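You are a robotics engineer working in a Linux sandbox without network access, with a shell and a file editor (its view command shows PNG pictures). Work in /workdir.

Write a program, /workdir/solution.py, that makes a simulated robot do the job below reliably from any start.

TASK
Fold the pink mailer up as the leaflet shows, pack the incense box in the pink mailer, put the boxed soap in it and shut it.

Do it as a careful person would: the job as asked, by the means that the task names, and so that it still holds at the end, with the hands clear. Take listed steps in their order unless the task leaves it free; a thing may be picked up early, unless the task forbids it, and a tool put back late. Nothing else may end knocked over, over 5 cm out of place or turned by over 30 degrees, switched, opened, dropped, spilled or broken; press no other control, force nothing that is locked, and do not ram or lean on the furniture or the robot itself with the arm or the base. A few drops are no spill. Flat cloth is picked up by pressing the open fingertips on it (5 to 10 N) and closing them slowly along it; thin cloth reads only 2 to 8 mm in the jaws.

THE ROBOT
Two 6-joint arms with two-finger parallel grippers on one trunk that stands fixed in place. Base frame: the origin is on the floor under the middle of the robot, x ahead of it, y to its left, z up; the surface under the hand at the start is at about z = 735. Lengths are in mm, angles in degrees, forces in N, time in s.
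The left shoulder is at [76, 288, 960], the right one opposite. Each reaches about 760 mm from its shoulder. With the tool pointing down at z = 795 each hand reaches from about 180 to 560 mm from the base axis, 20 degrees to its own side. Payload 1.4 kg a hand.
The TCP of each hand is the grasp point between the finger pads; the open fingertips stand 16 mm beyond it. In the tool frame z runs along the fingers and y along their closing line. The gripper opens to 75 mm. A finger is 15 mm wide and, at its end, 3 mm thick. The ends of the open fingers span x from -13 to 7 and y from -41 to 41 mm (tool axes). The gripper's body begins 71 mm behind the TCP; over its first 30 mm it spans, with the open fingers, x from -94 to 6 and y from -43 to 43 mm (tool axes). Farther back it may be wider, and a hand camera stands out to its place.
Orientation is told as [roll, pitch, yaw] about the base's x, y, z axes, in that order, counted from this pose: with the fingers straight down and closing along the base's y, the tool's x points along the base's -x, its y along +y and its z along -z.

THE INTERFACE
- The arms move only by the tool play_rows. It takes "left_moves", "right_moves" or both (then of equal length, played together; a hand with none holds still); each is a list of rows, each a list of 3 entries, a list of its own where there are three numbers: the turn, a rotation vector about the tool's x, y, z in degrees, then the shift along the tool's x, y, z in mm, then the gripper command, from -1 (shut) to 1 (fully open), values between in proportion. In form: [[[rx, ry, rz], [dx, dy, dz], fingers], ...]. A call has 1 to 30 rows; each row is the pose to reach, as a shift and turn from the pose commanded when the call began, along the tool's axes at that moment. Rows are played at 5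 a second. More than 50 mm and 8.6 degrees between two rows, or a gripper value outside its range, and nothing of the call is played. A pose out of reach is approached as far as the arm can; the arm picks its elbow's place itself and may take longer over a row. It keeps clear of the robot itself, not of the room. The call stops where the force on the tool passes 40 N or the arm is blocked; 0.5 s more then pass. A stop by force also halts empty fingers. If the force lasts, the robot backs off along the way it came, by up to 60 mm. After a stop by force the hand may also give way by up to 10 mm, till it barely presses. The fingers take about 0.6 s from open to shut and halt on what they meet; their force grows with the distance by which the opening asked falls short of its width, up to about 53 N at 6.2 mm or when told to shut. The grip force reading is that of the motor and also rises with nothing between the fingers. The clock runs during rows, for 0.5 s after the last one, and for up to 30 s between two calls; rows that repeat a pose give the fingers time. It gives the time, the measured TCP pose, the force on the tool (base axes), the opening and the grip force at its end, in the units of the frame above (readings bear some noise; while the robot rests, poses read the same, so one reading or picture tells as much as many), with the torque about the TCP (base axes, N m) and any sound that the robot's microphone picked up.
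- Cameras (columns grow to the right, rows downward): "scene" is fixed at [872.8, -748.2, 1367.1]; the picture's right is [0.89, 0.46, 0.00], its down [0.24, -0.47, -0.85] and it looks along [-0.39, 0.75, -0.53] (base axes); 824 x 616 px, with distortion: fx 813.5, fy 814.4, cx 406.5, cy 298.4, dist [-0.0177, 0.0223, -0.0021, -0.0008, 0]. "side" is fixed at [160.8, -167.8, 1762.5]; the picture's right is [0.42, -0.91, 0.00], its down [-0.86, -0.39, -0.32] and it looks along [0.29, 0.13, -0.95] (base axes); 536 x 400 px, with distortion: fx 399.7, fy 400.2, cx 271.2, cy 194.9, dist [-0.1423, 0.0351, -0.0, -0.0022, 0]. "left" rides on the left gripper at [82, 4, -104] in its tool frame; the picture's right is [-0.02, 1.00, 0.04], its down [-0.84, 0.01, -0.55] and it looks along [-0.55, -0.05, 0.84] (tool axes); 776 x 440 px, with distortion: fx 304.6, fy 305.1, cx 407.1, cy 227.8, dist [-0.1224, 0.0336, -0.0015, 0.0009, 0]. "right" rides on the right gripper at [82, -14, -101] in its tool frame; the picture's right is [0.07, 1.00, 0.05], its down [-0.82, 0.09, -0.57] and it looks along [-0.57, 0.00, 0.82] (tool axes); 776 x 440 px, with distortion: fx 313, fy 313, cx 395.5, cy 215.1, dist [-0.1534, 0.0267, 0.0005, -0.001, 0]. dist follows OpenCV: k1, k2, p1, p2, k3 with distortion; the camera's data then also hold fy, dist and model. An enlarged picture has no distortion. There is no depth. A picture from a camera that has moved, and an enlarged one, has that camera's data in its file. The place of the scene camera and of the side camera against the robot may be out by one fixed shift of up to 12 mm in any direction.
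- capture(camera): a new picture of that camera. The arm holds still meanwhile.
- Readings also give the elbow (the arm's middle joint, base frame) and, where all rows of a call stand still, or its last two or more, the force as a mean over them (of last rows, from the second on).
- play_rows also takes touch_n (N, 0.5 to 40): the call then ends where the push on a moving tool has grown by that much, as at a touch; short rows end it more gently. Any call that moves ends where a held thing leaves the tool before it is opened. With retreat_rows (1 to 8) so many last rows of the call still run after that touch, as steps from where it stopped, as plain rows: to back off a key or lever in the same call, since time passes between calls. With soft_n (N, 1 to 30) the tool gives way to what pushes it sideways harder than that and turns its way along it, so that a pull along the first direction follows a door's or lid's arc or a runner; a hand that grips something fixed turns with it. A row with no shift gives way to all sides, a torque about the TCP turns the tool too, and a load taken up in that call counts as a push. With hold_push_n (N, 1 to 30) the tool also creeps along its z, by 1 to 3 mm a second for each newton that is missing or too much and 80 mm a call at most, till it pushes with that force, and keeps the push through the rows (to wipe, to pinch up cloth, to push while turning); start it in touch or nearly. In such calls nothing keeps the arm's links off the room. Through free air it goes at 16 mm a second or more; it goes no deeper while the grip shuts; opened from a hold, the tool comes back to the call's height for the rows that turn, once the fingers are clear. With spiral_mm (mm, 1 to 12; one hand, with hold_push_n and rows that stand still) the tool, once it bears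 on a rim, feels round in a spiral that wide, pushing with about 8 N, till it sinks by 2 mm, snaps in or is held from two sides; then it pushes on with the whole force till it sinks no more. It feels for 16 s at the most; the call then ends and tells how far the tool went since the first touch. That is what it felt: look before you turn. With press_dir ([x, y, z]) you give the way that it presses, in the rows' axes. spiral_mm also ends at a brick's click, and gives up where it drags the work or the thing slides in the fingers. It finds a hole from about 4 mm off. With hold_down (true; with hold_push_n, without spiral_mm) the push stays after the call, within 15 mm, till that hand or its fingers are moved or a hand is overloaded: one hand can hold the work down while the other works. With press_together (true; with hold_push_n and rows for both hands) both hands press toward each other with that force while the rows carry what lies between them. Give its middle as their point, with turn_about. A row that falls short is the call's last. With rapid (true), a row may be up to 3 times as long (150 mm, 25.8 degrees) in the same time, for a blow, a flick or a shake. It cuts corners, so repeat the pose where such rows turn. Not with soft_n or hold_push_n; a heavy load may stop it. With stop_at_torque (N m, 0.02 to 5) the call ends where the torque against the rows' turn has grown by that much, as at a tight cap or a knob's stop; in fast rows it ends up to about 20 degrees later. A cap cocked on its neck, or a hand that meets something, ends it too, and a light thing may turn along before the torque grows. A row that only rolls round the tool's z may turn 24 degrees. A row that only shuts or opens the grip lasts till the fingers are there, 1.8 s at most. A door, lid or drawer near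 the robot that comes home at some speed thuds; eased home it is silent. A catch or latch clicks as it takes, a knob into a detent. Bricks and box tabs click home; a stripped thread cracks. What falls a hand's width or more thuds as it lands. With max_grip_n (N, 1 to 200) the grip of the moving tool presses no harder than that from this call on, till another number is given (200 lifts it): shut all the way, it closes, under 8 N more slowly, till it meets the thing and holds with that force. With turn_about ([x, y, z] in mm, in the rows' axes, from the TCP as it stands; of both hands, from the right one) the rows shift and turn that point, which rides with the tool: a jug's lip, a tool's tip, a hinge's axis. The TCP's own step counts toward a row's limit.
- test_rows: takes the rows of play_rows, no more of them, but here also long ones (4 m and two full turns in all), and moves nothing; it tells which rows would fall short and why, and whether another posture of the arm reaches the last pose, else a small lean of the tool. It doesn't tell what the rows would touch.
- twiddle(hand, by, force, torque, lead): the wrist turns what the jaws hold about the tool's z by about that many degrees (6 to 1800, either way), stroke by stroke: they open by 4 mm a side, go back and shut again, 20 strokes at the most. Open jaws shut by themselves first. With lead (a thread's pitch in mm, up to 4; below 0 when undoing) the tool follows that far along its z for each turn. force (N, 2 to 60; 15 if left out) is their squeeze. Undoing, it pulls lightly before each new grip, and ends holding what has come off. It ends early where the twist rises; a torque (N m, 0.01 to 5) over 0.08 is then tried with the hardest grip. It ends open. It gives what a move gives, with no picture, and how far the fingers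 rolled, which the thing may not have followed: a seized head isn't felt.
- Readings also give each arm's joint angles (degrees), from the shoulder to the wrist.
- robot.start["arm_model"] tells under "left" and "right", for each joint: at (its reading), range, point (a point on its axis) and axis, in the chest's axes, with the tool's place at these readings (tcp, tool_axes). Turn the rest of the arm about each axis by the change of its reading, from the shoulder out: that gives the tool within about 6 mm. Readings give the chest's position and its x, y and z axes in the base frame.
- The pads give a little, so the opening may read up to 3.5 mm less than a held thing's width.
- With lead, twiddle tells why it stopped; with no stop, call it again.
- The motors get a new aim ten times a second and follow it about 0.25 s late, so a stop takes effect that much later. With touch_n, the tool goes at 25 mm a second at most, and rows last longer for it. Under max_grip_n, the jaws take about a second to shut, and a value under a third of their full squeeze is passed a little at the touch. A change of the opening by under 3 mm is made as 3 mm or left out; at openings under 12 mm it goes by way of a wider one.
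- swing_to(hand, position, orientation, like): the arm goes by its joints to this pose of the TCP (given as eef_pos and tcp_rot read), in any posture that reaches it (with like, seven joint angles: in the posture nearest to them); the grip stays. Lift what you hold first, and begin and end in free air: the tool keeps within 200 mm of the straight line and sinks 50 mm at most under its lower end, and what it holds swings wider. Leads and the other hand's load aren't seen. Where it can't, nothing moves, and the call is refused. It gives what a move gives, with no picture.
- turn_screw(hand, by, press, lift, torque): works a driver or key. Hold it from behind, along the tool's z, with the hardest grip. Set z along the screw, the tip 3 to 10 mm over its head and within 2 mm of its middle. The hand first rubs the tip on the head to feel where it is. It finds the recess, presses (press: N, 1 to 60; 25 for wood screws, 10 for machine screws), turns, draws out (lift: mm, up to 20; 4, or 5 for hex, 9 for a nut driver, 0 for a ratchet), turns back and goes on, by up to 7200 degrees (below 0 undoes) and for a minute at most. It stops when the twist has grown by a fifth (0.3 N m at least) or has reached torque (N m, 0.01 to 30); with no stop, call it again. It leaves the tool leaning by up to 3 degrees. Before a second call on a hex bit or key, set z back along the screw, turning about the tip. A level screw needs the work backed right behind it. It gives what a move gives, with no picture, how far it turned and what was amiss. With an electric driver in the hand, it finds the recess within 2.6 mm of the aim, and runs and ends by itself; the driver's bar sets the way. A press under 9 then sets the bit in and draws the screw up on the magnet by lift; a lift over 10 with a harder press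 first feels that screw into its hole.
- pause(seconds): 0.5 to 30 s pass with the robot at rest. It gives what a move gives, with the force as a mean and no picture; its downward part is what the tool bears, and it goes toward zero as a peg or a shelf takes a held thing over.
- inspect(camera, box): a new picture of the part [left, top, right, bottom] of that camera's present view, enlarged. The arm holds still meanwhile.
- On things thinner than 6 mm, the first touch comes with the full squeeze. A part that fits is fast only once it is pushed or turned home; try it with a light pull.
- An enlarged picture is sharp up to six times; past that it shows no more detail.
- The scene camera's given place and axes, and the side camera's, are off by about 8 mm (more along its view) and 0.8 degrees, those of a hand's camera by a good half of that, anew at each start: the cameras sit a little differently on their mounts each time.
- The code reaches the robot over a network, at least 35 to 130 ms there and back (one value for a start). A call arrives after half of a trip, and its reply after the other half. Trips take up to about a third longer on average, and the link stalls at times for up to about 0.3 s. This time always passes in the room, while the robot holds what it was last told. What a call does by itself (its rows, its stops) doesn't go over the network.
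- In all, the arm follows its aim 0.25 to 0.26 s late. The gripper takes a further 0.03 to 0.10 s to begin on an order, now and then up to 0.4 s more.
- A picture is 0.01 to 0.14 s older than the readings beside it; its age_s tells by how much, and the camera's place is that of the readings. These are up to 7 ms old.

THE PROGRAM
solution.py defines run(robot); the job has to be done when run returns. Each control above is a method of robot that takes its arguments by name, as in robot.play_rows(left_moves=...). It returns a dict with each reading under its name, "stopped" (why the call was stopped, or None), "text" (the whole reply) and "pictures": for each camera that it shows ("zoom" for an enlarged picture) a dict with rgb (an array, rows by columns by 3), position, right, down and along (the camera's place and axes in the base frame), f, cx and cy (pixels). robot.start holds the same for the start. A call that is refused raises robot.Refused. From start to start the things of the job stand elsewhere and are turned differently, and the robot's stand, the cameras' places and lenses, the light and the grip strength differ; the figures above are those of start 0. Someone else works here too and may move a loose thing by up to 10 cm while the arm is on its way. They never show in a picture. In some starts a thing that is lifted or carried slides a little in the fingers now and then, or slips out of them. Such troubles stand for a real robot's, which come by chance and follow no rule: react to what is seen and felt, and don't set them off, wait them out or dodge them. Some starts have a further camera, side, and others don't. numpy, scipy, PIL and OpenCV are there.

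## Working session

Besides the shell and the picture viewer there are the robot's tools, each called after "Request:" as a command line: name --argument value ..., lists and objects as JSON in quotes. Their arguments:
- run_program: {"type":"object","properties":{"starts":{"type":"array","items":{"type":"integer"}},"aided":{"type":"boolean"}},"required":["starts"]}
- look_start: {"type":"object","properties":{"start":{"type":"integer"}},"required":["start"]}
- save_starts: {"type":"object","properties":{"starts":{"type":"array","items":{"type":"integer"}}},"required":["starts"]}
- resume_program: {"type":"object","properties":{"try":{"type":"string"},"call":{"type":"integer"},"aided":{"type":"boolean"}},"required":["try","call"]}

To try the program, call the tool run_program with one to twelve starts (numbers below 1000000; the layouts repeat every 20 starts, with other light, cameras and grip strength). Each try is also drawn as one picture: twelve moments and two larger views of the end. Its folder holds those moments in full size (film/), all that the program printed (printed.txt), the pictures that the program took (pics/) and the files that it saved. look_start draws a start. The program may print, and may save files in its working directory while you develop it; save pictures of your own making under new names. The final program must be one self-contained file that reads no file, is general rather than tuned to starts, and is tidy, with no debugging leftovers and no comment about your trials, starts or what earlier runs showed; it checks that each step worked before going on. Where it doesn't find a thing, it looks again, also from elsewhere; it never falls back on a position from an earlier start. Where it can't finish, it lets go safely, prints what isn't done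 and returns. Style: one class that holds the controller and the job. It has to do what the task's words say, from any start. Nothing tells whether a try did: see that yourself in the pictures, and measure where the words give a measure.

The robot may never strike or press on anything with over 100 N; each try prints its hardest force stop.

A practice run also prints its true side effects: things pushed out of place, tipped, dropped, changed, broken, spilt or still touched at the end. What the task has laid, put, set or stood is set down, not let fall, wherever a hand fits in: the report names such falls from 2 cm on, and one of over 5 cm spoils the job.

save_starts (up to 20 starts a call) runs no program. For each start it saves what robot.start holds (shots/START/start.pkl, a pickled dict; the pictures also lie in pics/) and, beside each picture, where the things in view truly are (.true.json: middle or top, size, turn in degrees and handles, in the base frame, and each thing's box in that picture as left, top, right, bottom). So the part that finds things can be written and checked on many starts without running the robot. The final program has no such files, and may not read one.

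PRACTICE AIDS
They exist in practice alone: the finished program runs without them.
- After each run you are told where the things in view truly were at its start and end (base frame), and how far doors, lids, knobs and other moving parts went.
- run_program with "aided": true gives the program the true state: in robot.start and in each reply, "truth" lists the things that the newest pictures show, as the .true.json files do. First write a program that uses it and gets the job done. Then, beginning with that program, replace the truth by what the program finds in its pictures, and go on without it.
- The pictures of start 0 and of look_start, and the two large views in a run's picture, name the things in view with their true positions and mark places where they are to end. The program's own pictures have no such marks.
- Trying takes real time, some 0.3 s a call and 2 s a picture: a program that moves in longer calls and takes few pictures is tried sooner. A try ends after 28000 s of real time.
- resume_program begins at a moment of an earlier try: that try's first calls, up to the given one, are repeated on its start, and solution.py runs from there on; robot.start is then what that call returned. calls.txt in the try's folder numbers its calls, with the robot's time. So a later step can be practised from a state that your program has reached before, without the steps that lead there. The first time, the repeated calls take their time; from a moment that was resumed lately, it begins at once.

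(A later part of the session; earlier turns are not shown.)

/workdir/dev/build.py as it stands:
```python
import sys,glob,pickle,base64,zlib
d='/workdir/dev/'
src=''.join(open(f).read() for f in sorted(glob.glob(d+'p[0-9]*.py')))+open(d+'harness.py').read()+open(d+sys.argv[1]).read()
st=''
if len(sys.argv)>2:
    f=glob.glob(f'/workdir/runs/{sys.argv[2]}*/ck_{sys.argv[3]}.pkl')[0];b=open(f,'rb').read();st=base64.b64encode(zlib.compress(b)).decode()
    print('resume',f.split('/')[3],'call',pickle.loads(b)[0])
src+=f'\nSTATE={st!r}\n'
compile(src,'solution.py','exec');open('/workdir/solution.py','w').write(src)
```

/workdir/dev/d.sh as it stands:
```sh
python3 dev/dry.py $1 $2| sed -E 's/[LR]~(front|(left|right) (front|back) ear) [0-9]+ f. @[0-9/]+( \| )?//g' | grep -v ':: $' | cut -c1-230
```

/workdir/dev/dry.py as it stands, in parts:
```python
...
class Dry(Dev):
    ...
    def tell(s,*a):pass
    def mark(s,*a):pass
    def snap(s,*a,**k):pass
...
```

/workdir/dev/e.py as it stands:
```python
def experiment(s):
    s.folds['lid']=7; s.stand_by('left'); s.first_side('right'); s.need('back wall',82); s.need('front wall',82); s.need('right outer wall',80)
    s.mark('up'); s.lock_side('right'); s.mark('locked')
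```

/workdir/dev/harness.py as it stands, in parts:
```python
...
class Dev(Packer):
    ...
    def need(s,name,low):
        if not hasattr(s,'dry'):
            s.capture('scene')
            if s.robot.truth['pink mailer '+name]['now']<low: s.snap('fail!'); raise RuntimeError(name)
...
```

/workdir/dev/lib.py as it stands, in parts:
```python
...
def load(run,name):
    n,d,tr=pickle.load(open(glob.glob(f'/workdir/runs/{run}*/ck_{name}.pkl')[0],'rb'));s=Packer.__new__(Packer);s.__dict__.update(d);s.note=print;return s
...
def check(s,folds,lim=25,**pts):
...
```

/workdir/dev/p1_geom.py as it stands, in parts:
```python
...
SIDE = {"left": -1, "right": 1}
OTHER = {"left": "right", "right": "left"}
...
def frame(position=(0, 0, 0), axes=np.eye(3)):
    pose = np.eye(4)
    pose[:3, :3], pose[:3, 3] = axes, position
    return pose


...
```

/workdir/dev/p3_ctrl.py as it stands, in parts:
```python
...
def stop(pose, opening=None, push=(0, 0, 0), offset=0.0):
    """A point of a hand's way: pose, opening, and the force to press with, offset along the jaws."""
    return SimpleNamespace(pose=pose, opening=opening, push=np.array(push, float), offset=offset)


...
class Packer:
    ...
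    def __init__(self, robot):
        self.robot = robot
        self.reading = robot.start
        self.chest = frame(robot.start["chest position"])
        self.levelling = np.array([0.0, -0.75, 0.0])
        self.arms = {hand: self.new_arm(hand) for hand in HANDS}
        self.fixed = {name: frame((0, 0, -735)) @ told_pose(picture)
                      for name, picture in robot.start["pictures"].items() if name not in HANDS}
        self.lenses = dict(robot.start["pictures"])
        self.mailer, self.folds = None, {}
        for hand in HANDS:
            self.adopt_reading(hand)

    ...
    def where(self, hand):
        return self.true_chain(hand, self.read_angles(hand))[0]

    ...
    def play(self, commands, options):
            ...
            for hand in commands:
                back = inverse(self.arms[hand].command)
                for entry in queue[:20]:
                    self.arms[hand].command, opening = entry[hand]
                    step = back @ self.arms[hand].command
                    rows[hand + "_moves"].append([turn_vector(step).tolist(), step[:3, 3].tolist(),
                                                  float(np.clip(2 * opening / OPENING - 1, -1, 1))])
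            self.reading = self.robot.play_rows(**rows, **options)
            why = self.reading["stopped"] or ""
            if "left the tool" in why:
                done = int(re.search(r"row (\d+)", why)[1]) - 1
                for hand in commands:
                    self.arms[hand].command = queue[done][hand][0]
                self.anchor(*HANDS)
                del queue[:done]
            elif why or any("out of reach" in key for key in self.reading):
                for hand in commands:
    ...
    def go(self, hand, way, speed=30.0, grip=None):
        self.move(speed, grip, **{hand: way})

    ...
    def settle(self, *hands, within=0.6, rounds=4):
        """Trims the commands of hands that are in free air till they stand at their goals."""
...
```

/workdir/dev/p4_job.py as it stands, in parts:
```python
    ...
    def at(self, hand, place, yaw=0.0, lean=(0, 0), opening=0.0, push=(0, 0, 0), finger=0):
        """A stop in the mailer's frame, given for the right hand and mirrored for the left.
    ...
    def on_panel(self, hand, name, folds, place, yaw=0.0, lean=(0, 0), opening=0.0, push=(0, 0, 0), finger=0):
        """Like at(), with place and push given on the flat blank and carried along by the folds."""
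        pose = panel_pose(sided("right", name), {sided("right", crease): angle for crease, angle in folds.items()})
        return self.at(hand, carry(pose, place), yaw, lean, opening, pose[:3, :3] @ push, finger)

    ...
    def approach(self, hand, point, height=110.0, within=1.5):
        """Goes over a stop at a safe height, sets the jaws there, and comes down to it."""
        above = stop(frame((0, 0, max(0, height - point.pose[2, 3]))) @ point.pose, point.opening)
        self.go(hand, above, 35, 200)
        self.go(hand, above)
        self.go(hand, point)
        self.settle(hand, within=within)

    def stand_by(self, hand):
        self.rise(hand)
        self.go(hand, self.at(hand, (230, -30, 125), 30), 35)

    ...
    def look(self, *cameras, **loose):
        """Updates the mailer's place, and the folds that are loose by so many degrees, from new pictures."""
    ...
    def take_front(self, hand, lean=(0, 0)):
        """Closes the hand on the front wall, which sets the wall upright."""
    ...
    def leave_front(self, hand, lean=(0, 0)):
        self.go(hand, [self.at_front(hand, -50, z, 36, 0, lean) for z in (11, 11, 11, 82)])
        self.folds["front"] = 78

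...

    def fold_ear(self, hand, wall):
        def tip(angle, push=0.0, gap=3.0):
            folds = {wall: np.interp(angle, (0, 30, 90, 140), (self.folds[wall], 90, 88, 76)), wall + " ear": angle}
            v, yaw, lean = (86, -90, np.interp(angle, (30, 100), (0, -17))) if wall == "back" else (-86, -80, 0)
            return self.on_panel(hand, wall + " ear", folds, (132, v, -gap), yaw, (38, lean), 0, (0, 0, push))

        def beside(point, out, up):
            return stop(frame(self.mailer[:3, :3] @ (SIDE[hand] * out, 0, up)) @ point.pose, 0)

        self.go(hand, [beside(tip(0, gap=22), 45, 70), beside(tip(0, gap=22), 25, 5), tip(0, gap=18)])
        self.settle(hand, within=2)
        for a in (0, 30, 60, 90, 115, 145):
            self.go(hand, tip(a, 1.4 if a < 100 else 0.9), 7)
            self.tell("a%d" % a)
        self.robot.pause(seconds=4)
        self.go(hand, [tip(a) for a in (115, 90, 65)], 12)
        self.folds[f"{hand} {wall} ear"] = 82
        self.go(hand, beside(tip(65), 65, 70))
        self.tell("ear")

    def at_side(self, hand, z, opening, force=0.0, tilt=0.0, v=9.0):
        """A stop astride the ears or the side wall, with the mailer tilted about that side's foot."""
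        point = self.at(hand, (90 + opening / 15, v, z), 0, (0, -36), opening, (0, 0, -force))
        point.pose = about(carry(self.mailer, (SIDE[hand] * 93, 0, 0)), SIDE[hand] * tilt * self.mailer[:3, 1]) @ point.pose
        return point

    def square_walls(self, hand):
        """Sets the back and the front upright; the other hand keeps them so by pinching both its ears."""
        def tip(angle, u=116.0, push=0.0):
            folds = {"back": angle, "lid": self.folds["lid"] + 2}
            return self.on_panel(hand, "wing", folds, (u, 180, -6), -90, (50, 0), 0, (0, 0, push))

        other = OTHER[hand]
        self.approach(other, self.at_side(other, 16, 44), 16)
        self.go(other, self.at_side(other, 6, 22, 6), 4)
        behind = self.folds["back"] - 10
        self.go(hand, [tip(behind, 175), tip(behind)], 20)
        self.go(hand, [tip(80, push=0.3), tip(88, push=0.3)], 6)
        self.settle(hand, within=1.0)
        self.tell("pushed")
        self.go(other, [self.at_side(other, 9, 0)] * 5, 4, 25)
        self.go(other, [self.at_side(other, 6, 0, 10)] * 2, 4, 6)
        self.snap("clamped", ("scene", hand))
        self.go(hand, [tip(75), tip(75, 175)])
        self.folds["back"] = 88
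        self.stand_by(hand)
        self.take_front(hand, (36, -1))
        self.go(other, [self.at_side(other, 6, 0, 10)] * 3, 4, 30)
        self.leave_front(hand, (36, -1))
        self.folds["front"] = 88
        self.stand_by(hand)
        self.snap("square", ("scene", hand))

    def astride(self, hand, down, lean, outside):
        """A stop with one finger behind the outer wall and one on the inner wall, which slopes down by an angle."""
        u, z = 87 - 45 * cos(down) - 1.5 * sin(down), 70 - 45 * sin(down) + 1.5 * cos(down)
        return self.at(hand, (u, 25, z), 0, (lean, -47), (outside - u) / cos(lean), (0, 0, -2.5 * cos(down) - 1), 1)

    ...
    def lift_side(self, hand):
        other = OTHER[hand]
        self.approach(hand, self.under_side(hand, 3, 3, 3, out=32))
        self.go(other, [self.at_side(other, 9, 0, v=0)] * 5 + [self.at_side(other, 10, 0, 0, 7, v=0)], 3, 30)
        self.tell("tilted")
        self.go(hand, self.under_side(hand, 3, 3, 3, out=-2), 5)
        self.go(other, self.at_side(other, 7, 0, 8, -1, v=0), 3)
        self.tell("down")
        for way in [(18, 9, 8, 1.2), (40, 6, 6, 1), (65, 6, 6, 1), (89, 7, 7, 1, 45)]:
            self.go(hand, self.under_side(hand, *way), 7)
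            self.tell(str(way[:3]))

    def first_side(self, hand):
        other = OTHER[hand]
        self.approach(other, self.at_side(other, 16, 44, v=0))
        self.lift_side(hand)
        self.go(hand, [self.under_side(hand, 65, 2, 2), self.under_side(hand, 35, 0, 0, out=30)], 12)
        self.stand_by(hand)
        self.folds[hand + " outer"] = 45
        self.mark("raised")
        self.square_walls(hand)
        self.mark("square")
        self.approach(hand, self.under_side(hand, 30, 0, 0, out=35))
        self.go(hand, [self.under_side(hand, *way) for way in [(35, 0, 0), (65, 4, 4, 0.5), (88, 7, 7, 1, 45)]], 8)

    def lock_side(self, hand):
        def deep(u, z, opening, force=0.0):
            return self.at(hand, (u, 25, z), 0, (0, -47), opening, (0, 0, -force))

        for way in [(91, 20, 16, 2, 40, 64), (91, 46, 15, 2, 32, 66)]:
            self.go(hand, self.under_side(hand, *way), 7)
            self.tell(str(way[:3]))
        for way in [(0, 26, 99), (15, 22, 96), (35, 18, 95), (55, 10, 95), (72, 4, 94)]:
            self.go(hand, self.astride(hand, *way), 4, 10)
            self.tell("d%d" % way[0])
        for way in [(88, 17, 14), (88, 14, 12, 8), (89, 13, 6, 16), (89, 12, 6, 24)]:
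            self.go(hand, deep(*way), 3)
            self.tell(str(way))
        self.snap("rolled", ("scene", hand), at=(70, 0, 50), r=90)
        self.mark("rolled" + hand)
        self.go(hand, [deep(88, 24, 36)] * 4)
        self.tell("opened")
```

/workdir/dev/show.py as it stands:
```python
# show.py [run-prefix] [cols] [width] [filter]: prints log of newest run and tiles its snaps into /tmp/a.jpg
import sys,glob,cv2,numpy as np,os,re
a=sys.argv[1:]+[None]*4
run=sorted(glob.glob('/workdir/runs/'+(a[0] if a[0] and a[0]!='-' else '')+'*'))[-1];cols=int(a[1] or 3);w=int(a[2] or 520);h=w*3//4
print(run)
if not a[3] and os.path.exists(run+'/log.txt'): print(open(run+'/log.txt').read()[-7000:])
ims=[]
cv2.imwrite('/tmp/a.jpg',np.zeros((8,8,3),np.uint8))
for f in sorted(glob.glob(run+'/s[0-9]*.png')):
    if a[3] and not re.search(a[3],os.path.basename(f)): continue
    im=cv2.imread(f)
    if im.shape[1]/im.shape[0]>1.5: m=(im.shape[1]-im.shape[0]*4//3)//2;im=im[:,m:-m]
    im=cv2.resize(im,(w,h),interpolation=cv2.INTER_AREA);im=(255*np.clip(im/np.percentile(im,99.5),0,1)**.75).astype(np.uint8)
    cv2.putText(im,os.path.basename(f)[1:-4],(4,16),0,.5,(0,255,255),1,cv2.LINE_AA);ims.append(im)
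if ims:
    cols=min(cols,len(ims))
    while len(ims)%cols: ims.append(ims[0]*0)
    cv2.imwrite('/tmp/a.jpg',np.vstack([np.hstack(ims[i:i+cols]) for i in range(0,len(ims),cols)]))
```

```bash
cd /workdir && python3 - <<'E'
exec(open('/workdir/dev/lib.py').read())
s=load('045','ears');f=dict(s.folds,front=90,lid=0,back=88);f['right outer']=48;f['right front ear']=88
for ll,v in ((-36,9),(-28,4)):
 for u,roll in ((30,22),(45,18),(55,12),(65,6),(70,0)):
  for z in (9,75):
    print(ll,u,roll,z,' | '.join(x for x in check(s,f,25,left=s.at('left',(90,v,7),0,(0,ll),0),right=s.at('right',(u,-53,z),90,(roll,0),55*(z>9),finger=-1)).split(' | ') if 'ARMS' in x or 'right' in x))
E
```

```text
-36 30 22 9 right inner 1 cam | ARMS 1 wrist/wrist
-36 30 22 75 ARMS 9 wrist/f-
-36 45 18 9 right front ear 20 f+ | right inner 1 cam | ARMS 1 wrist/wrist
-36 45 18 75 ARMS 17 wrist/f-
-36 55 12 9 right front ear 17 f+ | right inner 6 cam | ARMS 2 wrist/wrist
-36 55 12 75 ARMS 6 wrist/wrist
-36 65 6 9 right front ear 13 f+ | right outer 23 f+ | right inner 19 cam | ARMS 1 wrist/wrist
-36 65 6 75 right front ear 23 f- | ARMS 1 wrist/wrist
-36 70 0 9 right front ear 14 f+ | right outer 19 f+ | ARMS 1 wrist/wrist
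-36 70 0 75 right front ear 19 f- | ARMS 1 wrist/wrist
-28 30 22 9 right inner 1 cam | ARMS 3 wrist/wrist
-28 30 22 75 ARMS 19 wrist/f-
-28 45 18 9 right front ear 20 f+ | right inner 1 cam | ARMS 4 wrist/wrist
-28 45 18 75 ARMS 26 wrist/wrist
-28 55 12 9 right front ear 17 f+ | right inner 6 cam | ARMS 0 wrist/wrist
-28 55 12 75 ARMS 18 wrist/wrist
-28 65 6 9 right front ear 13 f+ | right outer 23 f+ | right inner 19 cam | ARMS 1 wrist/wrist
-28 65 6 75 right front ear 23 f- | ARMS 10 wrist/wrist
-28 70 0 9 right front ear 14 f+ | right outer 19 f+ | ARMS 0 wrist/wrist
-28 70 0 75 right front ear 19 f- | ARMS 1 wrist/wrist
```

```bash
cd /workdir && python3 - <<'E'
exec(open('/workdir/dev/lib.py').read())
s=load('045','ears');f=dict(s.folds,front=88,lid=0,back=88);f['right outer']=48;f['right front ear']=88
for yaw,lean in ((0,(35,-10)),(20,(35,-15)),(45,(35,-15)),(-80,(38,0)),(-80,(45,-10)),(90,(35,-10)),(70,(35,-15))):
    print(yaw,lean,check(s,f,25,left=s.at('left',(90,9,7),0,(0,-36),0),right=s.at('right',(70,-68,52),yaw,lean,0)).split('R q')[1])
E
```

```text
0 (35, -10) [ 23  23 127   2  62  34] | front 0 f- | right front ear 5 f- | right inner 19 body
20 (35, -15) [ 26  19 132  -5  68  21] | front 1 f+ | right front ear 9 f-
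45 (35, -15) [ 29  17 133  -5  69  -3] | front 2 f+ | right front ear 11 f-
-80 (38, 0) [ 16  30 128  10  53  99] | front 1 f+ | right front ear 1 f+ | right outer 11 f- | right top 7 f+ | right inner 1 body
-80 (45, -10) [ 14  30 136  -9  48  98] | front 1 f+ | right front ear 1 f+ | right outer 5 f- | right top 1 f- | right inner 1 body
90 (35, -10) [ 32  16 132   2  65 -53] | front 5 f- | right front ear 7 f- | right inner 24 cam
70 (35, -15) [ 32  16 134  -5  68 -30] | front 3 f- | right front ear 10 f-
```

```bash
cd /workdir && python3 - <<'E'
p='dev/p4_job.py';s=open(p).read()
a=s.index('        self.take_front(hand, (36, -1))');b=s.index('        self.folds["front"] = 88')
s=s[:a]+'''        self.approach(hand, before(self.folds["front"] - 10))
        self.go(hand, [before(75, 1.5), before(87.5, 1.5)], 4)
        target = self.arms[hand].goal
        for _ in range(6):
            short = (target - self.where(hand))[:3, 3] @ self.mailer[:3, 1]
            self.tell("short %.1f" % short)
            if short < 0.8:
                break
            self.go(hand, stop(frame(short * self.mailer[:3, 1]) @ self.arms[hand].goal, 0, self.arms[hand].push), 3)
        self.go(other, [self.at_side(other, 6, 0, 10)] * 3, 4, 30)
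        self.go(hand, before(70), 10)
'''+s[b:]
s=s.replace('''        other = OTHER[hand]
        self.approach(other, self.at_side(other, 16, 44), 16)''','''        def before(angle, push=0.0):
            return self.on_panel(hand, "front", {"front": angle}, (55, -110, -2.6), 90, (35, -14), 0, (0, 0, push))

        other = OTHER[hand]
        self.approach(other, self.at_side(other, 16, 44), 16)''')
s=s.replace('''        behind = self.folds["back"] - 10
''','''        self.look(hand, front=15, back=15, lid=5, **{hand + " outer": 15})
        behind = self.folds["back"] - 10
''').replace('''[self.at_side(other, 6, 0, 10)] * 2, 4, 6)''','''[self.at_side(other, 6, 0, 12)] * 2, 4, 4)''')
open(p,'w').write(s)
E
python3 dev/build.py e.py 045 ears; sh dev/d.sh
```

```text
resume 045_start14 call 307
lift_side:932<first_side:938 :: R~right inner 9 f+ @0/1
first_side:939<experiment:1043 :: R~right inner 8 f+ @0/2
square_walls:885<first_side:943 :: R~right wing 3 f+ @1/2
square_walls:886<first_side:943 :: R~right wing 1 f+ @0/2
square_walls:892<first_side:943 :: R~right wing 3 f- @0/2
first_side:946<experiment:1043 :: R~right inner 6 f+ @1/3
lock_side:956<experiment:1044 :: R~right inner 0 f- @0/1 | R~right outer 2 f- @0/1 | R~right top 1 f- @0/1 | 
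lock_side:963<experiment:1044 :: R~right outer 4 f- @0/4
dry: rows 312 calls 53
```

Request:
resume_program --try "045_start14" --call 307 --aided true

```text
start 14: the program ran to its end; ended at 582 s after 65 calls; force stops 0; side effects: mailer is still touched; mailer left front ear is still touched; mailer left back ear is still touched; picture: runs/049_start14/film.png
truly, at the start (base frame, mm): pink mailer middle [419.0, -46.0, 745.0], turned -113.0 degrees; incense box middle [421.0, 310.0, 753.0], turned -90.0 degrees; pink mailer inside top [422.0, -47.0, 747.0], turned -113.0 degrees; boxed soap middle [439.0, -341.0, 754.0], turned -99.0 degrees; pink mailer left front ear middle [383.0, 96.0, 745.0], turned to -0.0 degrees (shut 90.0, open 0.0); pink mailer front wall middle [336.0, -10.0, 745.0], turned to 0.0 degrees (shut 90.0, open 0.0); pink mailer left outer wall middle [468.0, 69.0, 745.0], turned to -0.0 degrees (shut 90.0, open 0.0); pink mailer left wall top middle [482.0, 101.0, 745.0], turned to 0.0 degrees (shut 90.0, open 0.0); pink mailer left inner wall middle [496.0, 133.0, 745.0], turned to 0.0 degrees (shut 90.0, open 0.0); pink mailer right front ear middle [291.0, -117.0, 745.0], turned to -0.0 degrees (shut 90.0, open 0.0); pink mailer left back ear middle [547.0, 26.0, 745.0], turned to 0.0 degrees (shut 90.0, open 0.0); pink mailer back wall middle [502.0, -82.0, 745.0], turned to -0.0 degrees (shut 90.0, open 0.0); pink mailer right outer wall middle [369.0, -160.0, 745.0], turned to -0.0 degrees (shut 90.0, open 0.0); pressing board middle [466.0, 69.0, 638.0], turned -89.0 degrees; pink mailer right wall top middle [355.0, -192.0, 745.0], turned to 0.0 degrees (shut 90.0, open 0.0); pink mailer right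 back ear middle [454.0, -188.0, 745.0], turned to 0.0 degrees (shut 90.0, open 0.0)
truly, at the end (base frame, mm): pink mailer middle [411.0, -8.0, 745.0], turned -96.0 degrees; incense box middle [421.0, 310.0, 753.0], turned -90.0 degrees; pink mailer inside top [415.0, -8.0, 747.0], turned -96.0 degrees; boxed soap middle [439.0, -341.0, 754.0], turned -99.0 degrees; pink mailer left front ear middle [382.0, 86.0, 779.0], turned to 89.7 degrees (shut 90.0, open 0.0); pink mailer left outer wall middle [424.0, 117.0, 745.0], turned to 0.2 degrees (shut 90.0, open 0.0); pink mailer left back ear middle [454.0, 78.0, 776.0], turned to 90.6 degrees (shut 90.0, open 0.0); pink mailer right lid wing middle [457.0, -118.0, 866.0], turned to 1.2 degrees (shut 90.0, open 0.0); pink mailer left wall top middle [428.0, 152.0, 745.0], turned to 0.7 degrees (shut 90.0, open 0.0); pink mailer right back ear middle [436.0, -105.0, 776.0], turned to 79.7 degrees (shut 90.0, open 0.0); pink mailer right front ear middle [364.0, -95.0, 779.0], turned to 86.7 degrees (shut 90.0, open 0.0); pink mailer lid middle [468.0, -13.0, 865.0], turned to 7.1 degrees (shut 90.0, open 0.0); pink mailer left inner wall middle [431.0, 186.0, 746.0], turned to -0.0 degrees (shut 90.0, open 0.0); pink mailer front wall middle [347.0, -1.0, 776.0], turned to 79.8 degrees (shut 90.0, open 0.0); pink mailer back wall middle [471.0, -14.0, 777.0], turned to 87.7 degrees (shut 90.0, open 0.0); pink mailer left lid wing middle [478.0, 92.0, 866.0], turned to 0.0 degrees (shut 90.0, open 0.0)
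truly, parts that move: pink mailer left front ear turns from 90 (shut) to 0 (open) degrees: -0 at the start, -0 to 90.6 on the way, 89.7 at the end; pink mailer front wall turns from 90 (shut) to 0 (open) degrees: 0 at the start, 0 to 79.8 on the way, 79.8 at the end; pink mailer left outer wall turns from 90 (shut) to 0 (open) degrees: -0 at the start, -0 to 0.2 on the way, 0.2 at the end; pink mailer left wall top turns from 90 (shut) to 0 (open) degrees: 0 at the start, 0 to 0.7 on the way, 0.7 at the end; pink mailer left inner wall turns from 90 (shut) to 0 (open) degrees: 0 at the start, 0 to 0 on the way, -0 at the end; pink mailer right front ear turns from 90 (shut) to 0 (open) degrees: -0 at the start, -0 to 87 on the way, 86.7 at the end; pink mailer left back ear turns from 90 (shut) to 0 (open) degrees: 0 at the start, 0 to 90.7 on the way, 90.6 at the end; pink mailer back wall turns from 90 (shut) to 0 (open) degrees: -0 at the start, -0 to 87.7 on the way, 87.7 at the end
```

```bash
cd /workdir && python3 dev/show.py - 3 520 | grep -v '^a[0-9]' | cut -c1-200 | tail -44
```

```text
/workdir/runs/049_start14
tilted [404, -2, 745] y-101 t0 F:68 B:67 lid:7? tuck:1? Lfe:77 Lbe:82 Rfe:87? Rbe:80 | L -95.4,-0.4,8.4 e -4.1,-0.4,-1.9 F 2,0,1 w1.1 g30 | R 244.7,-20.1,6.6 e -0.3,-0.1,-0.0 F -1,0,0 w0.0 g0
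down [406, -4, 745] y-99 t0 F:71 Lfe:82 | L -90.7,-4.0,3.8 e -0.8,-4.0,-3.2 F -3,-3,10 w1.3 g31 | R 212.6,-17.3,4.5 e 1.2,2.7,3.3 F 2,1,-1 w0.0 g0
(18, 9, 8) | R 196.6,-21.1,49.4 e -3.3,-1.1,3.4 F -0,1,-1 w0.0 g0
(40, 6, 6) | R 172.4,-12.3,84.4 e -3.0,-0.5,2.7 F -0,-1,-0 w0.0 g0
(65, 6, 6) | R 129.4,7.2,110.9 e -4.4,-1.4,1.9 F 0,2,-0 w0.0 g0
(89, 7, 7) | R 81.5,22.9,115.4 e -3.4,-2.1,-0.4 F -1,0,-1 w0.0 g0
== mark raised call 328 t 525.5
look 142 {'x': 395.7, 'y': -10.5, 'yaw': -98.8, 'front': 70.2, 'back': 68.0, 'lid': 6.6, 'right outer': 58.1}
pushed [406, -6, 745] y-99 t0 B:88 Lbe:80 Rw:1 | L -107.5,3.0,4.3 e -3.0,-8.9,-1.7 F -1,-2,9 w22.1 g0 | R 116.3,62.4,123.7 e 0.3,0.4,0.8 F 0,1,0 w0.0 g0
clamped [405, -6, 745] y-99 t0 Lfe:90 Lbe:90 | L -89.8,1.3,3.2 e 0.2,-7.7,-2.8 F 0,-1,11 w2.7 g6
short 4.4 [409, -7, 745] y-97 t0 F:79 | R 58.0,-69.7,48.4 e 3.0,-4.4,-3.8 F 2,-2,-1 w0.0 g0
short 1.6 [411, -8, 745] y-96 t0 | R 58.8,-66.9,48.2 e 3.8,-6.0,-4.1 F 1,-1,1 w0.0 g0
short 0.3 | R 59.5,-65.6,48.3 e 4.5,-6.3,-4.0 F 1,-1,-1 w0.0 g0
square | R 229.3,-27.8,122.9 e -0.7,2.2,-2.1 F -0,1,-0 w0.0 g0
== mark square call 362 t 570.0
fail! F:80 B:88 lid:7 tuck:1? Lfe:90 Lbe:91 Rfe:87 Rbe:80 Rw:1 | R 81.0,23.0,117.2 e -5.9,-2.0,1.2 F 1,0,2 w0.0 g0
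FAILED front wall
real time 152 calls 372
```

```bash
cd /workdir
python3 - <<'E'
p='dev/p4_job.py';s=open(p).read()
a=s.index('        self.approach(hand, before(');b=s.index('        self.folds["front"] = 88')
s=s[:a]+'''        self.take_front(hand, (36, -2))
        self.go(other, [self.at_side(other, 6, 0, 10)] * 3, 4, 30)
        self.leave_front(hand, (36, -2))
'''+s[b:]
a=s.index('        def before(');b=s.index('        other = OTHER[hand]\n        self.approach(other, self.at_side(other, 16, 44), 16)')
s=s[:a]+s[b:]
s=s.replace('self.at_side(other, 16, 44), 16)','self.at_side(other, 16, 44))').replace(', **{hand + " outer": 15})',')').replace('12)] * 2, 4, 4)','10)] * 2, 4, 6)').replace('tip(88, push','tip(86, push')
a=s.index('    def first_side(');b=s.index('    def lock_side(')
s=s[:a]+s[b:]
s=s.replace('[self.at_side(other, 9, 0, v=0)] * 5 + [self.at_side(other, 10, 0, 0, 7, v=0)], 3, 30)','self.at_side(other, 9, 0, 0, 7), 3)').replace('8, -1, v=0)','8, -1)')
a=s.index('    def fold_ear(');b=s.index('    def at_side(')
s=s[:a]+'''    def fold_ear(self, hand, wall, begin=0):
        """Folds an ear far inwards, so that it springs back to about square; a loose wall leans with it."""
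        upright = self.folds[wall]
        leaning = (upright, 90, 88, 76) if upright < 85 else [upright] * 4

        def tip(angle, push=0.0, gap=3.0):
            folds = {wall: np.interp(angle, (0, 30, 90, 140), leaning), wall + " ear": angle}
            v, yaw, lean = (86, -90, np.interp(angle, (30, 100), (0, -17))) if wall == "back" else (-86, -80, 0)
            return self.on_panel(hand, wall + " ear", folds, (132, v, -gap), yaw, (38, lean), 0, (0, 0, push))

        def beside(point, out, up):
            return stop(frame(self.mailer[:3, :3] @ (SIDE[hand] * out, 0, up)) @ point.pose, 0)

        self.go(hand, [beside(tip(begin, gap=22), 45, 70), beside(tip(begin, gap=22), 25, 5), tip(begin, gap=18)])
        self.settle(hand, within=2)
        for a in (0, 30, 60, 90, 115, 135, 154):
            if a >= begin:
                self.go(hand, tip(a, 1.4), 7)
                self.tell("a%d" % a)
        self.robot.pause(seconds=4)
        self.tell("over")
        self.go(hand, [tip(a) for a in (115, 90, 65)], 12)
        self.folds[f"{hand} {wall} ear"] = 85
        self.go(hand, beside(tip(65), 65, 70))
        self.tell("ear")

'''+s[b:]
open(p,'w').write(s)
E
cat > dev/e.py <<'E'
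def experiment(s):
    s.fold_ear('right','back',60); s.fold_ear('right','front',60); s.stand_by('right'); s.mark('ears'); s.lift_side('right'); s.need('right outer wall',80)
    s.mark('up'); s.lock_side('right'); s.mark('locked')
E
python3 dev/build.py e.py 048 square; sh dev/d.sh
```

```text
resume 048_start14 call 344
fold_ear:862<experiment:1025 :: R~right wing 7 body @0/1
fold_ear:862<experiment:1025 :: R~right wing 1 body @0/1
fold_ear:866<experiment:1025 :: R~right wing 3 body @0/3
lift_side:927<experiment:1025 :: R~right inner 9 f+ @0/1
dry: rows 197 calls 40
```

Request:
resume_program --try "048_start14" --call 344 --aided true

```text
start 14: the program ran to its end; ended at 622 s after 51 calls; force stops 0; side effects: mailer is still touched; mailer left front ear is still touched; mailer left back ear is still touched; mailer right inner is still touched; picture: runs/050_start14/film.png
truly, at the start (base frame, mm): pink mailer middle [419.0, -46.0, 745.0], turned -113.0 degrees; incense box middle [421.0, 310.0, 753.0], turned -90.0 degrees; pink mailer inside top [422.0, -47.0, 747.0], turned -113.0 degrees; boxed soap middle [439.0, -341.0, 754.0], turned -99.0 degrees; pink mailer left front ear middle [383.0, 96.0, 745.0], turned to -0.0 degrees (shut 90.0, open 0.0); pink mailer front wall middle [336.0, -10.0, 745.0], turned to 0.0 degrees (shut 90.0, open 0.0); pink mailer left outer wall middle [468.0, 69.0, 745.0], turned to -0.0 degrees (shut 90.0, open 0.0); pink mailer left wall top middle [482.0, 101.0, 745.0], turned to 0.0 degrees (shut 90.0, open 0.0); pink mailer left inner wall middle [496.0, 133.0, 745.0], turned to 0.0 degrees (shut 90.0, open 0.0); pink mailer right front ear middle [291.0, -117.0, 745.0], turned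 to -0.0 degrees (shut 90.0, open 0.0); pink mailer left back ear middle [547.0, 26.0, 745.0], turned to 0.0 degrees (shut 90.0, open 0.0); pink mailer back wall middle [502.0, -82.0, 745.0], turned to -0.0 degrees (shut 90.0, open 0.0); pink mailer right outer wall middle [369.0, -160.0, 745.0], turned to -0.0 degrees (shut 90.0, open 0.0); pressing board middle [466.0, 69.0, 638.0], turned -89.0 degrees; pink mailer right wall top middle [355.0, -192.0, 745.0], turned to 0.0 degrees (shut 90.0, open 0.0); pink mailer right back ear middle [454.0, -188.0, 745.0], turned to 0.0 degrees (shut 90.0, open 0.0)
truly, at the end (base frame, mm): pink mailer middle [427.0, 8.0, 745.0], turned -90.0 degrees; incense box middle [421.0, 310.0, 753.0], turned -90.0 degrees; pink mailer inside top [431.0, 8.0, 747.0], turned -90.0 degrees; boxed soap middle [439.0, -341.0, 754.0], turned -99.0 degrees; pink mailer right inner wall middle [427.0, -65.0, 781.0], turned to 57.9 degrees (shut 90.0, open 0.0); pink mailer right outer wall middle [428.0, -86.0, 777.0], turned to 88.8 degrees (shut 90.0, open 0.0); pink mailer right back ear middle [460.0, -82.0, 775.0], turned to 89.5 degrees (shut 90.0, open 0.0); pink mailer right wall top middle [428.0, -83.0, 808.0], turned to 94.3 degrees (shut 90.0, open 0.0); pink mailer left front ear middle [392.0, 97.0, 776.0], turned to 91.1 degrees (shut 90.0, open 0.0); pink mailer left back ear middle [459.0, 98.0, 775.0], turned to 91.1 degrees (shut 90.0, open 0.0); pink mailer left outer wall middle [426.0, 133.0, 746.0], turned to 0.8 degrees (shut 90.0, open 0.0); pink mailer right front ear middle [393.0, -82.0, 776.0], turned to 89.4 degrees (shut 90.0, open 0.0); pink mailer left wall top middle [426.0, 168.0, 746.0], turned to 0.7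 degrees (shut 90.0, open 0.0); pink mailer back wall middle [486.0, 9.0, 777.0], turned to 89.7 degrees (shut 90.0, open 0.0); pink mailer right lid wing middle [483.0, -97.0, 866.0], turned to -1.5 degrees (shut 90.0, open 0.0); pink mailer front wall middle [366.0, 8.0, 776.0], turned to 87.4 degrees (shut 90.0, open 0.0)
truly, parts that move: pink mailer left front ear turns from 90 (shut) to 0 (open) degrees: -0 at the start, -0 to 92.6 on the way, 91.1 at the end; pink mailer front wall turns from 90 (shut) to 0 (open) degrees: 0 at the start, 0 to 87.6 on the way, 87.4 at the end; pink mailer left outer wall turns from 90 (shut) to 0 (open) degrees: -0 at the start, -0 to 6.1 on the way, 0.8 at the end; pink mailer left wall top turns from 90 (shut) to 0 (open) degrees: 0 at the start, 0 to 0.7 on the way, 0.7 at the end; pink mailer left inner wall turns from 90 (shut) to 0 (open) degrees: 0 at the start, 0 to 0 on the way, -0 at the end; pink mailer right front ear turns from 90 (shut) to 0 (open) degrees: -0 at the start, -0 to 162.9 on the way, 89.4 at the end; pink mailer left back ear turns from 90 (shut) to 0 (open) degrees: 0 at the start, 0 to 92.1 on the way, 91.1 at the end; pink mailer back wall turns from 90 (shut) to 0 (open) degrees: -0 at the start, -0 to 90.3 on the way, 89.7 at the end
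```

```bash
cd /workdir && python3 dev/show.py - 2 700 | grep -v '^a[0-9]' | cut -c1-200 | tail -44
```

```text
/workdir/runs/050_start14
over
ear Rbe:92 Rw:-1 | R 179.1,25.6,100.1 e 2.3,1.8,0.4 F -0,1,-1 w0.0 g21
over
ear Rfe:96 | R 180.4,-24.0,97.5 e 3.6,-0.2,-2.3 F -0,-0,0 w0.0 g21
== mark ears call 367 t 583.9
tilted [427, 8, 755] y-90 t6 Lo:6 | L -93.4,7.5,6.9 e -2.3,-1.5,-2.4 F 2,1,-0 w2.5 g28 | R 245.0,-19.0,7.0 e 0.0,1.0,0.4 F 1,-0,-1 w0.0 g21
down [426, 9, 745] y-90 t0 Lo:1 Ro:6 Rt:3 Ri:2 | L -94.0,4.6,4.1 e -4.1,-4.4,-2.9 F -2,-3,11 w2.5 g28 | R 211.1,-18.4,2.2 e -0.3,1.6,0.9 F -0,-1,0 w0.0 g21
(18, 9, 8) Ro:18 Rt:10 Ri:9 | R 198.3,-17.8,46.9 e -1.6,2.2,0.9 F 1,2,-1 w0.0 g21
(40, 6, 6) Ro:38 Ri:8 | R 173.3,-13.3,80.7 e -2.1,-1.5,-1.1 F 2,-0,0 w0.0 g22
(65, 6, 6) Ro:64 Rt:8 Ri:7 | R 133.1,7.3,108.0 e -0.7,-1.4,-0.9 F 1,0,0 w0.0 g21
(89, 7, 7) lid:4 Ro:90 Rt:6 Ri:6 | R 83.4,24.6,115.7 e -1.5,-0.4,-0.1 F 3,-1,0 w0.0 g21
== mark up call 381 t 604.2
(91, 20, 16) Rt:24 Ri:14 | R 85.9,27.5,90.0 e -2.2,2.5,2.6 F 2,-1,1 w63.8 g0
(91, 46, 15) Rt:49 | R 74.4,25.7,75.1 e -1.3,0.7,0.8 F 1,-1,1 w67.0 g0
d0 Rt:86 Ri:12 | R 73.9,20.2,49.2 e 3.4,-4.8,-8.4 F -0,0,2 w64.0 g1
d15 Rt:96 Ri:13 | R 70.7,19.8,43.2 e 1.2,-5.2,-6.0 F 0,-2,2 w58.6 g1
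d35 Rfe:91 Ro:88 Rt:98 Ri:26 | R 70.1,21.7,35.4 e -2.0,-3.3,-2.6 F 0,-0,3 w48.7 g1
d55 Ri:48 | R 75.0,22.7,30.3 e -2.5,-2.3,-0.7 F -1,1,-0 w33.6 g1
d72 Rfe:90 Rbe:90 Rt:97 Ri:64 | R 79.4,22.8,27.5 e -3.5,-2.2,0.6 F 1,1,-1 w22.3 g6
(88, 17, 14) [427, 9, 745] y-89 t0 Ri:65 | R 80.6,27.2,27.1 e -7.4,2.2,10.1 F 2,-6,6 w22.1 g14
(88, 14, 12, 8) Rt:96 | R 80.0,25.1,24.5 e -8.0,0.1,10.5 F 3,-4,15 w22.1 g14
(89, 13, 6, 16) | R 80.3,23.1,20.3 e -8.7,-1.9,7.3 F -0,-4,21 w22.5 g13
(89, 12, 6, 24) Ri:66 | R 82.2,18.0,7.8 e -6.8,-7.0,-4.2 F -2,1,21 w23.7 g13
rolled
== mark rolledright call 394 t 619.8
opened [427, 8, 745] y-90 t0 Rt:94 Ri:58 | R 78.0,24.6,25.4 e -10.0,-0.4,1.4 F -0,0,-0 w35.7 g0
== mark locked call 395 t 622.0
real time 189 calls 395
```

```bash
cd /workdir
python3 - <<'E'
p='dev/p4_job.py';s=open(p).read()
a=s.index('        for way in [(0, 26, 99), (15')
s=s[:a]+'''        for way in [(0, 26, 99), (15, 22, 96), (35, 18, 95), (55, 10, 95)]:
            self.go(hand, self.astride(hand, *way), 4, 10)
            self.tell("d%d" % way[0])
        self.go(hand, deep(78, 16, 38), 3)
        self.settle(hand, within=3)
        self.tell("low")
        self.mark("low")
        for way, grip in [((81, 17, 28), 15), ((85, 18, 19), 25), ((89, 18, 10), 25), ((90, 18, 4), 25), ((90, 18, 4), 40), ((90, 18, 4), 200)]:
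            self.go(hand, [deep(*way)] * 3, 3, grip)
            self.tell(str((way, grip)))
        self.snap("rolled", ("scene", hand), at=(70, 0, 50), r=90)
        self.mark("rolled" + hand)
        for way in [(90, 16, 9), (90, 13, 9, 10), (90, 13, 9, 20)]:
            self.go(hand, [deep(*way)] * 3, 3, 10)
            self.tell(str(way))
        self.go(hand, [deep(88, 24, 36)] * 4)
        self.tell("opened")
'''
open(p,'w').write(s)
E
cat > dev/e.py <<'E'
def experiment(s):
    s.lock_side('right'); s.mark('locked')
E
python3 dev/build.py e.py 050 up
```

```text
resume 050_start14 call 381
```

Request:
resume_program --try "050_start14" --call 381 --aided true

```text
start 14: the program ran to its end; ended at 632 s after 22 calls; force stops 0; side effects: mailer is still touched; mailer left front ear is still touched; mailer left back ear is still touched; mailer right roll is still touched; picture: runs/051_start14/film.png
truly, at the start (base frame, mm): pink mailer middle [419.0, -46.0, 745.0], turned -113.0 degrees; incense box middle [421.0, 310.0, 753.0], turned -90.0 degrees; pink mailer inside top [422.0, -47.0, 747.0], turned -113.0 degrees; boxed soap middle [439.0, -341.0, 754.0], turned -99.0 degrees; pink mailer left front ear middle [383.0, 96.0, 745.0], turned to -0.0 degrees (shut 90.0, open 0.0); pink mailer front wall middle [336.0, -10.0, 745.0], turned to 0.0 degrees (shut 90.0, open 0.0); pink mailer left outer wall middle [468.0, 69.0, 745.0], turned to -0.0 degrees (shut 90.0, open 0.0); pink mailer left wall top middle [482.0, 101.0, 745.0], turned to 0.0 degrees (shut 90.0, open 0.0); pink mailer left inner wall middle [496.0, 133.0, 745.0], turned to 0.0 degrees (shut 90.0, open 0.0); pink mailer right front ear middle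 [291.0, -117.0, 745.0], turned to -0.0 degrees (shut 90.0, open 0.0); pink mailer left back ear middle [547.0, 26.0, 745.0], turned to 0.0 degrees (shut 90.0, open 0.0); pink mailer back wall middle [502.0, -82.0, 745.0], turned to -0.0 degrees (shut 90.0, open 0.0); pink mailer right outer wall middle [369.0, -160.0, 745.0], turned to -0.0 degrees (shut 90.0, open 0.0); pressing board middle [466.0, 69.0, 638.0], turned -89.0 degrees; pink mailer right wall top middle [355.0, -192.0, 745.0], turned to 0.0 degrees (shut 90.0, open 0.0); pink mailer right back ear middle [454.0, -188.0, 745.0], turned to 0.0 degrees (shut 90.0, open 0.0)
truly, at the end (base frame, mm): pink mailer middle [425.0, 8.0, 745.0], turned -91.0 degrees; incense box middle [421.0, 310.0, 753.0], turned -90.0 degrees; pink mailer inside top [429.0, 8.0, 747.0], turned -91.0 degrees; boxed soap middle [439.0, -341.0, 754.0], turned -99.0 degrees; pink mailer right outer wall middle [424.0, -86.0, 777.0], turned to 89.6 degrees (shut 90.0, open 0.0); pink mailer right inner wall middle [424.0, -78.0, 778.0], turned to 94.9 degrees (shut 90.0, open 0.0); pink mailer right back ear middle [457.0, -82.0, 775.0], turned to 89.5 degrees (shut 90.0, open 0.0); pink mailer left front ear middle [392.0, 98.0, 776.0], turned to 91.3 degrees (shut 90.0, open 0.0); pink mailer right wall top middle [424.0, -82.0, 808.0], turned to 84.4 degrees (shut 90.0, open 0.0); pink mailer left outer wall middle [426.0, 133.0, 746.0], turned to 0.8 degrees (shut 90.0, open 0.0); pink mailer right front ear middle [390.0, -82.0, 776.0], turned to 89.5 degrees (shut 90.0, open 0.0); pink mailer left wall top middle [427.0, 168.0, 746.0], turned to 0.7 degrees (shut 90.0, open 0.0); pink mailer front wall middle [365.0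, 9.0, 776.0], turned to 87.4 degrees (shut 90.0, open 0.0); pink mailer right lid wing middle [479.0, -98.0, 866.0], turned to -1.5 degrees (shut 90.0, open 0.0); pink mailer left inner wall middle [427.0, 202.0, 747.0], turned to -0.0 degrees (shut 90.0, open 0.0); pink mailer back wall middle [484.0, 7.0, 777.0], turned to 89.7 degrees (shut 90.0, open 0.0)
truly, parts that move: pink mailer left front ear turns from 90 (shut) to 0 (open) degrees: -0 at the start, -0 to 91.3 on the way, 91.3 at the end; pink mailer front wall turns from 90 (shut) to 0 (open) degrees: 0 at the start, 0 to 87.6 on the way, 87.4 at the end; pink mailer left outer wall turns from 90 (shut) to 0 (open) degrees: -0 at the start, -0 to 6.1 on the way, 0.8 at the end; pink mailer left wall top turns from 90 (shut) to 0 (open) degrees: 0 at the start, 0 to 0.7 on the way, 0.7 at the end; pink mailer left inner wall turns from 90 (shut) to 0 (open) degrees: 0 at the start, 0 to 0 on the way, -0 at the end; pink mailer right front ear turns from 90 (shut) to 0 (open) degrees: -0 at the start, -0 to 162.9 on the way, 89.5 at the end; pink mailer left back ear turns from 90 (shut) to 0 (open) degrees: 0 at the start, 0 to 91.2 on the way, 91.1 at the end; pink mailer back wall turns from 90 (shut) to 0 (open) degrees: -0 at the start, -0 to 89.8 on the way, 89.7 at the end
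```

```bash
cd /workdir && python3 dev/show.py - 2 700 | grep -v '^a[0-9]' | cut -c1-200 | tail -22
```

```text
d0 Rt:89 Ri:11 | R 74.4,19.3,48.0 e 3.9,-5.7,-9.6 F 0,-1,3 w64.0 g0
d15 Rt:97 Ri:13 | R 72.1,19.0,42.4 e 2.5,-6.0,-6.7 F 2,-2,3 w58.6 g0
d35 Rfe:92 Ro:89 Rt:98 Ri:26 | R 70.6,21.8,35.0 e -1.5,-3.2,-3.0 F 1,-1,1 w49.8 g0
d55 Rfe:91 Ri:46 | R 74.2,22.5,29.5 e -3.3,-2.5,-1.4 F 1,-2,4 w35.5 g1
low Rbe:90 Ri:58 | R 77.9,25.1,15.2 e -0.1,0.1,-0.8 F -1,-1,1 w37.8 g0
== mark low call 391 t 617.1
((81, 17, 28), 15) Rfe:90 Ri:63 | R 78.3,24.8,15.4 e -2.7,-0.2,-1.6 F -2,1,3 w29.4 g1
((85, 18, 19), 25) Rt:81 Ri:86 | R 81.2,24.4,16.1 e -3.8,-0.6,-1.9 F -0,-2,4 w20.4 g8
((89, 18, 10), 25) [425, 8, 745] y-91 t0 Ro:90 Rt:70 Ri:106 | R 85.2,23.8,16.8 e -3.8,-1.2,-1.2 F 1,-1,7 w12.0 g17
((90, 18, 4), 25) Rt:72 Ri:108 | R 87.2,23.7,16.5 e -2.8,-1.3,-1.5 F -2,0,1 w8.8 g22
((90, 18, 4), 40)
((90, 18, 4), 200)
rolled
== mark rolledright call 399 t 624.6
  ! 400 play_rows {'heard': 'click, click'}
(90, 16, 9) Rt:82 Ri:99 | R 87.3,23.2,15.5 e -2.7,-1.8,-0.5 F -0,-0,4 w10.3 g1
(90, 13, 9, 10) Rt:84 Ri:97 | R 87.6,19.8,11.4 e -2.4,-5.2,-1.6 F -3,2,10 w8.6 g60
(90, 13, 9, 20) | R 88.9,15.7,6.5 e -1.1,-9.3,-6.5 F -2,-1,21 w8.6 g60
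opened Ri:95 | R 93.6,19.3,15.5 e 5.6,-5.7,-8.5 F -0,0,0 w35.7 g0
== mark locked call 403 t 632.4
real time 74 calls 403
```

```bash
cd /workdir
python3 - <<'E'
p='dev/p3_ctrl.py';s=open(p).read()
s=s.replace('''            why = self.reading["stopped"] or ""''','''            self.clicks += (self.reading.get("heard") or "").count("click")
            why = self.reading["stopped"] or ""''').replace('self.mailer, self.folds = None, {}','self.mailer, self.folds, self.clicks = None, {}, 0')
open(p,'w').write(s)
p='dev/p4_job.py';s=open(p).read()
a=s.index('        self.go(hand, deep(78, 16, 38), 3)')
s=s[:a]+'''        self.go(hand, deep(78, 16, 38), 3)
        self.settle(hand, within=3)
        self.tell("low")
        self.clicks = 0
        self.go(hand, [deep(*way) for way in [(81, 17, 28), (85, 18, 19), (89, 18, 10), (90, 18, 0)] for _ in range(3)], 3, 30)
        self.tell("squeezed")
        for force in (0, 12, 22):
            self.go(hand, [deep(88, 15, opening, force) for opening in (0, 12, 12, 12, 0, 0)], 3)
            self.tell("eased")
            if self.clicks >= 2:
                break
        self.folds.update({f"{hand} {name}": 90 for name in ("outer", "top", "inner", "front ear", "back ear")})
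        self.go(hand, [deep(89, 18, 30)] * 2)
        self.tell("opened")
'''
s=s.replace('135, 154)','135, 148)')
open(p,'w').write(s)
E
cat > dev/e.py <<'E'
def experiment(s):
    s.clicks=0; s.go('right',s.at_side('right',11,30),6); s.settle('right',within=2); s.go('right',[s.at_side('right',9,0)]*5,4,30)
    s.go('left',[s.at_side('left',12,36)]*3); s.stand_by('left'); s.look('left',front=5,back=5,lid=5); s.snap('one',('scene','left')); s.mark('one')
    s.lift_side('left'); s.need('left outer wall',80); s.mark('up')
    s.lock_side('left'); s.go('right',[s.at_side('right',12,30)]*3); s.stand_by('left'); s.stand_by('right'); s.look('left','right',front=5,back=5,lid=5); s.snap('two!',('scene','left','right')); s.mark('locked')
E
python3 dev/build.py e.py 051 locked; sh dev/d.sh
```

```text
resume 051_start14 call 403
rise:716<stand_by:727 :: L~left wing 9 f+ @1/2 | L~lid 7 f- @1/2 | L~tuck 3 f- @1/2
stand_by:728<experiment:1034 :: L~tuck 2 f- @0/1 | 
lift_side:928<experiment:1035 :: L~left inner 9 f- @0/1
lock_side:953<experiment:1036 :: L~left inner 7 body @0/2 | 
experiment:1036 :: L~left inner 7 body @0/3
rise:716<stand_by:727 :: L~left inner 7 body @0/2 | L~tuck 8 f- @1/2
stand_by:728<experiment:1036 :: L~tuck 6 f- @0/1
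rise:716<stand_by:727 :: R~right wing 9 f- @1/2 | R~lid 7 f+ @1/2 | R~tuck 3 f+ @1/2
stand_by:728<experiment:1036 :: R~tuck 2 f+ @0/1
dry: rows 178 calls 32
```

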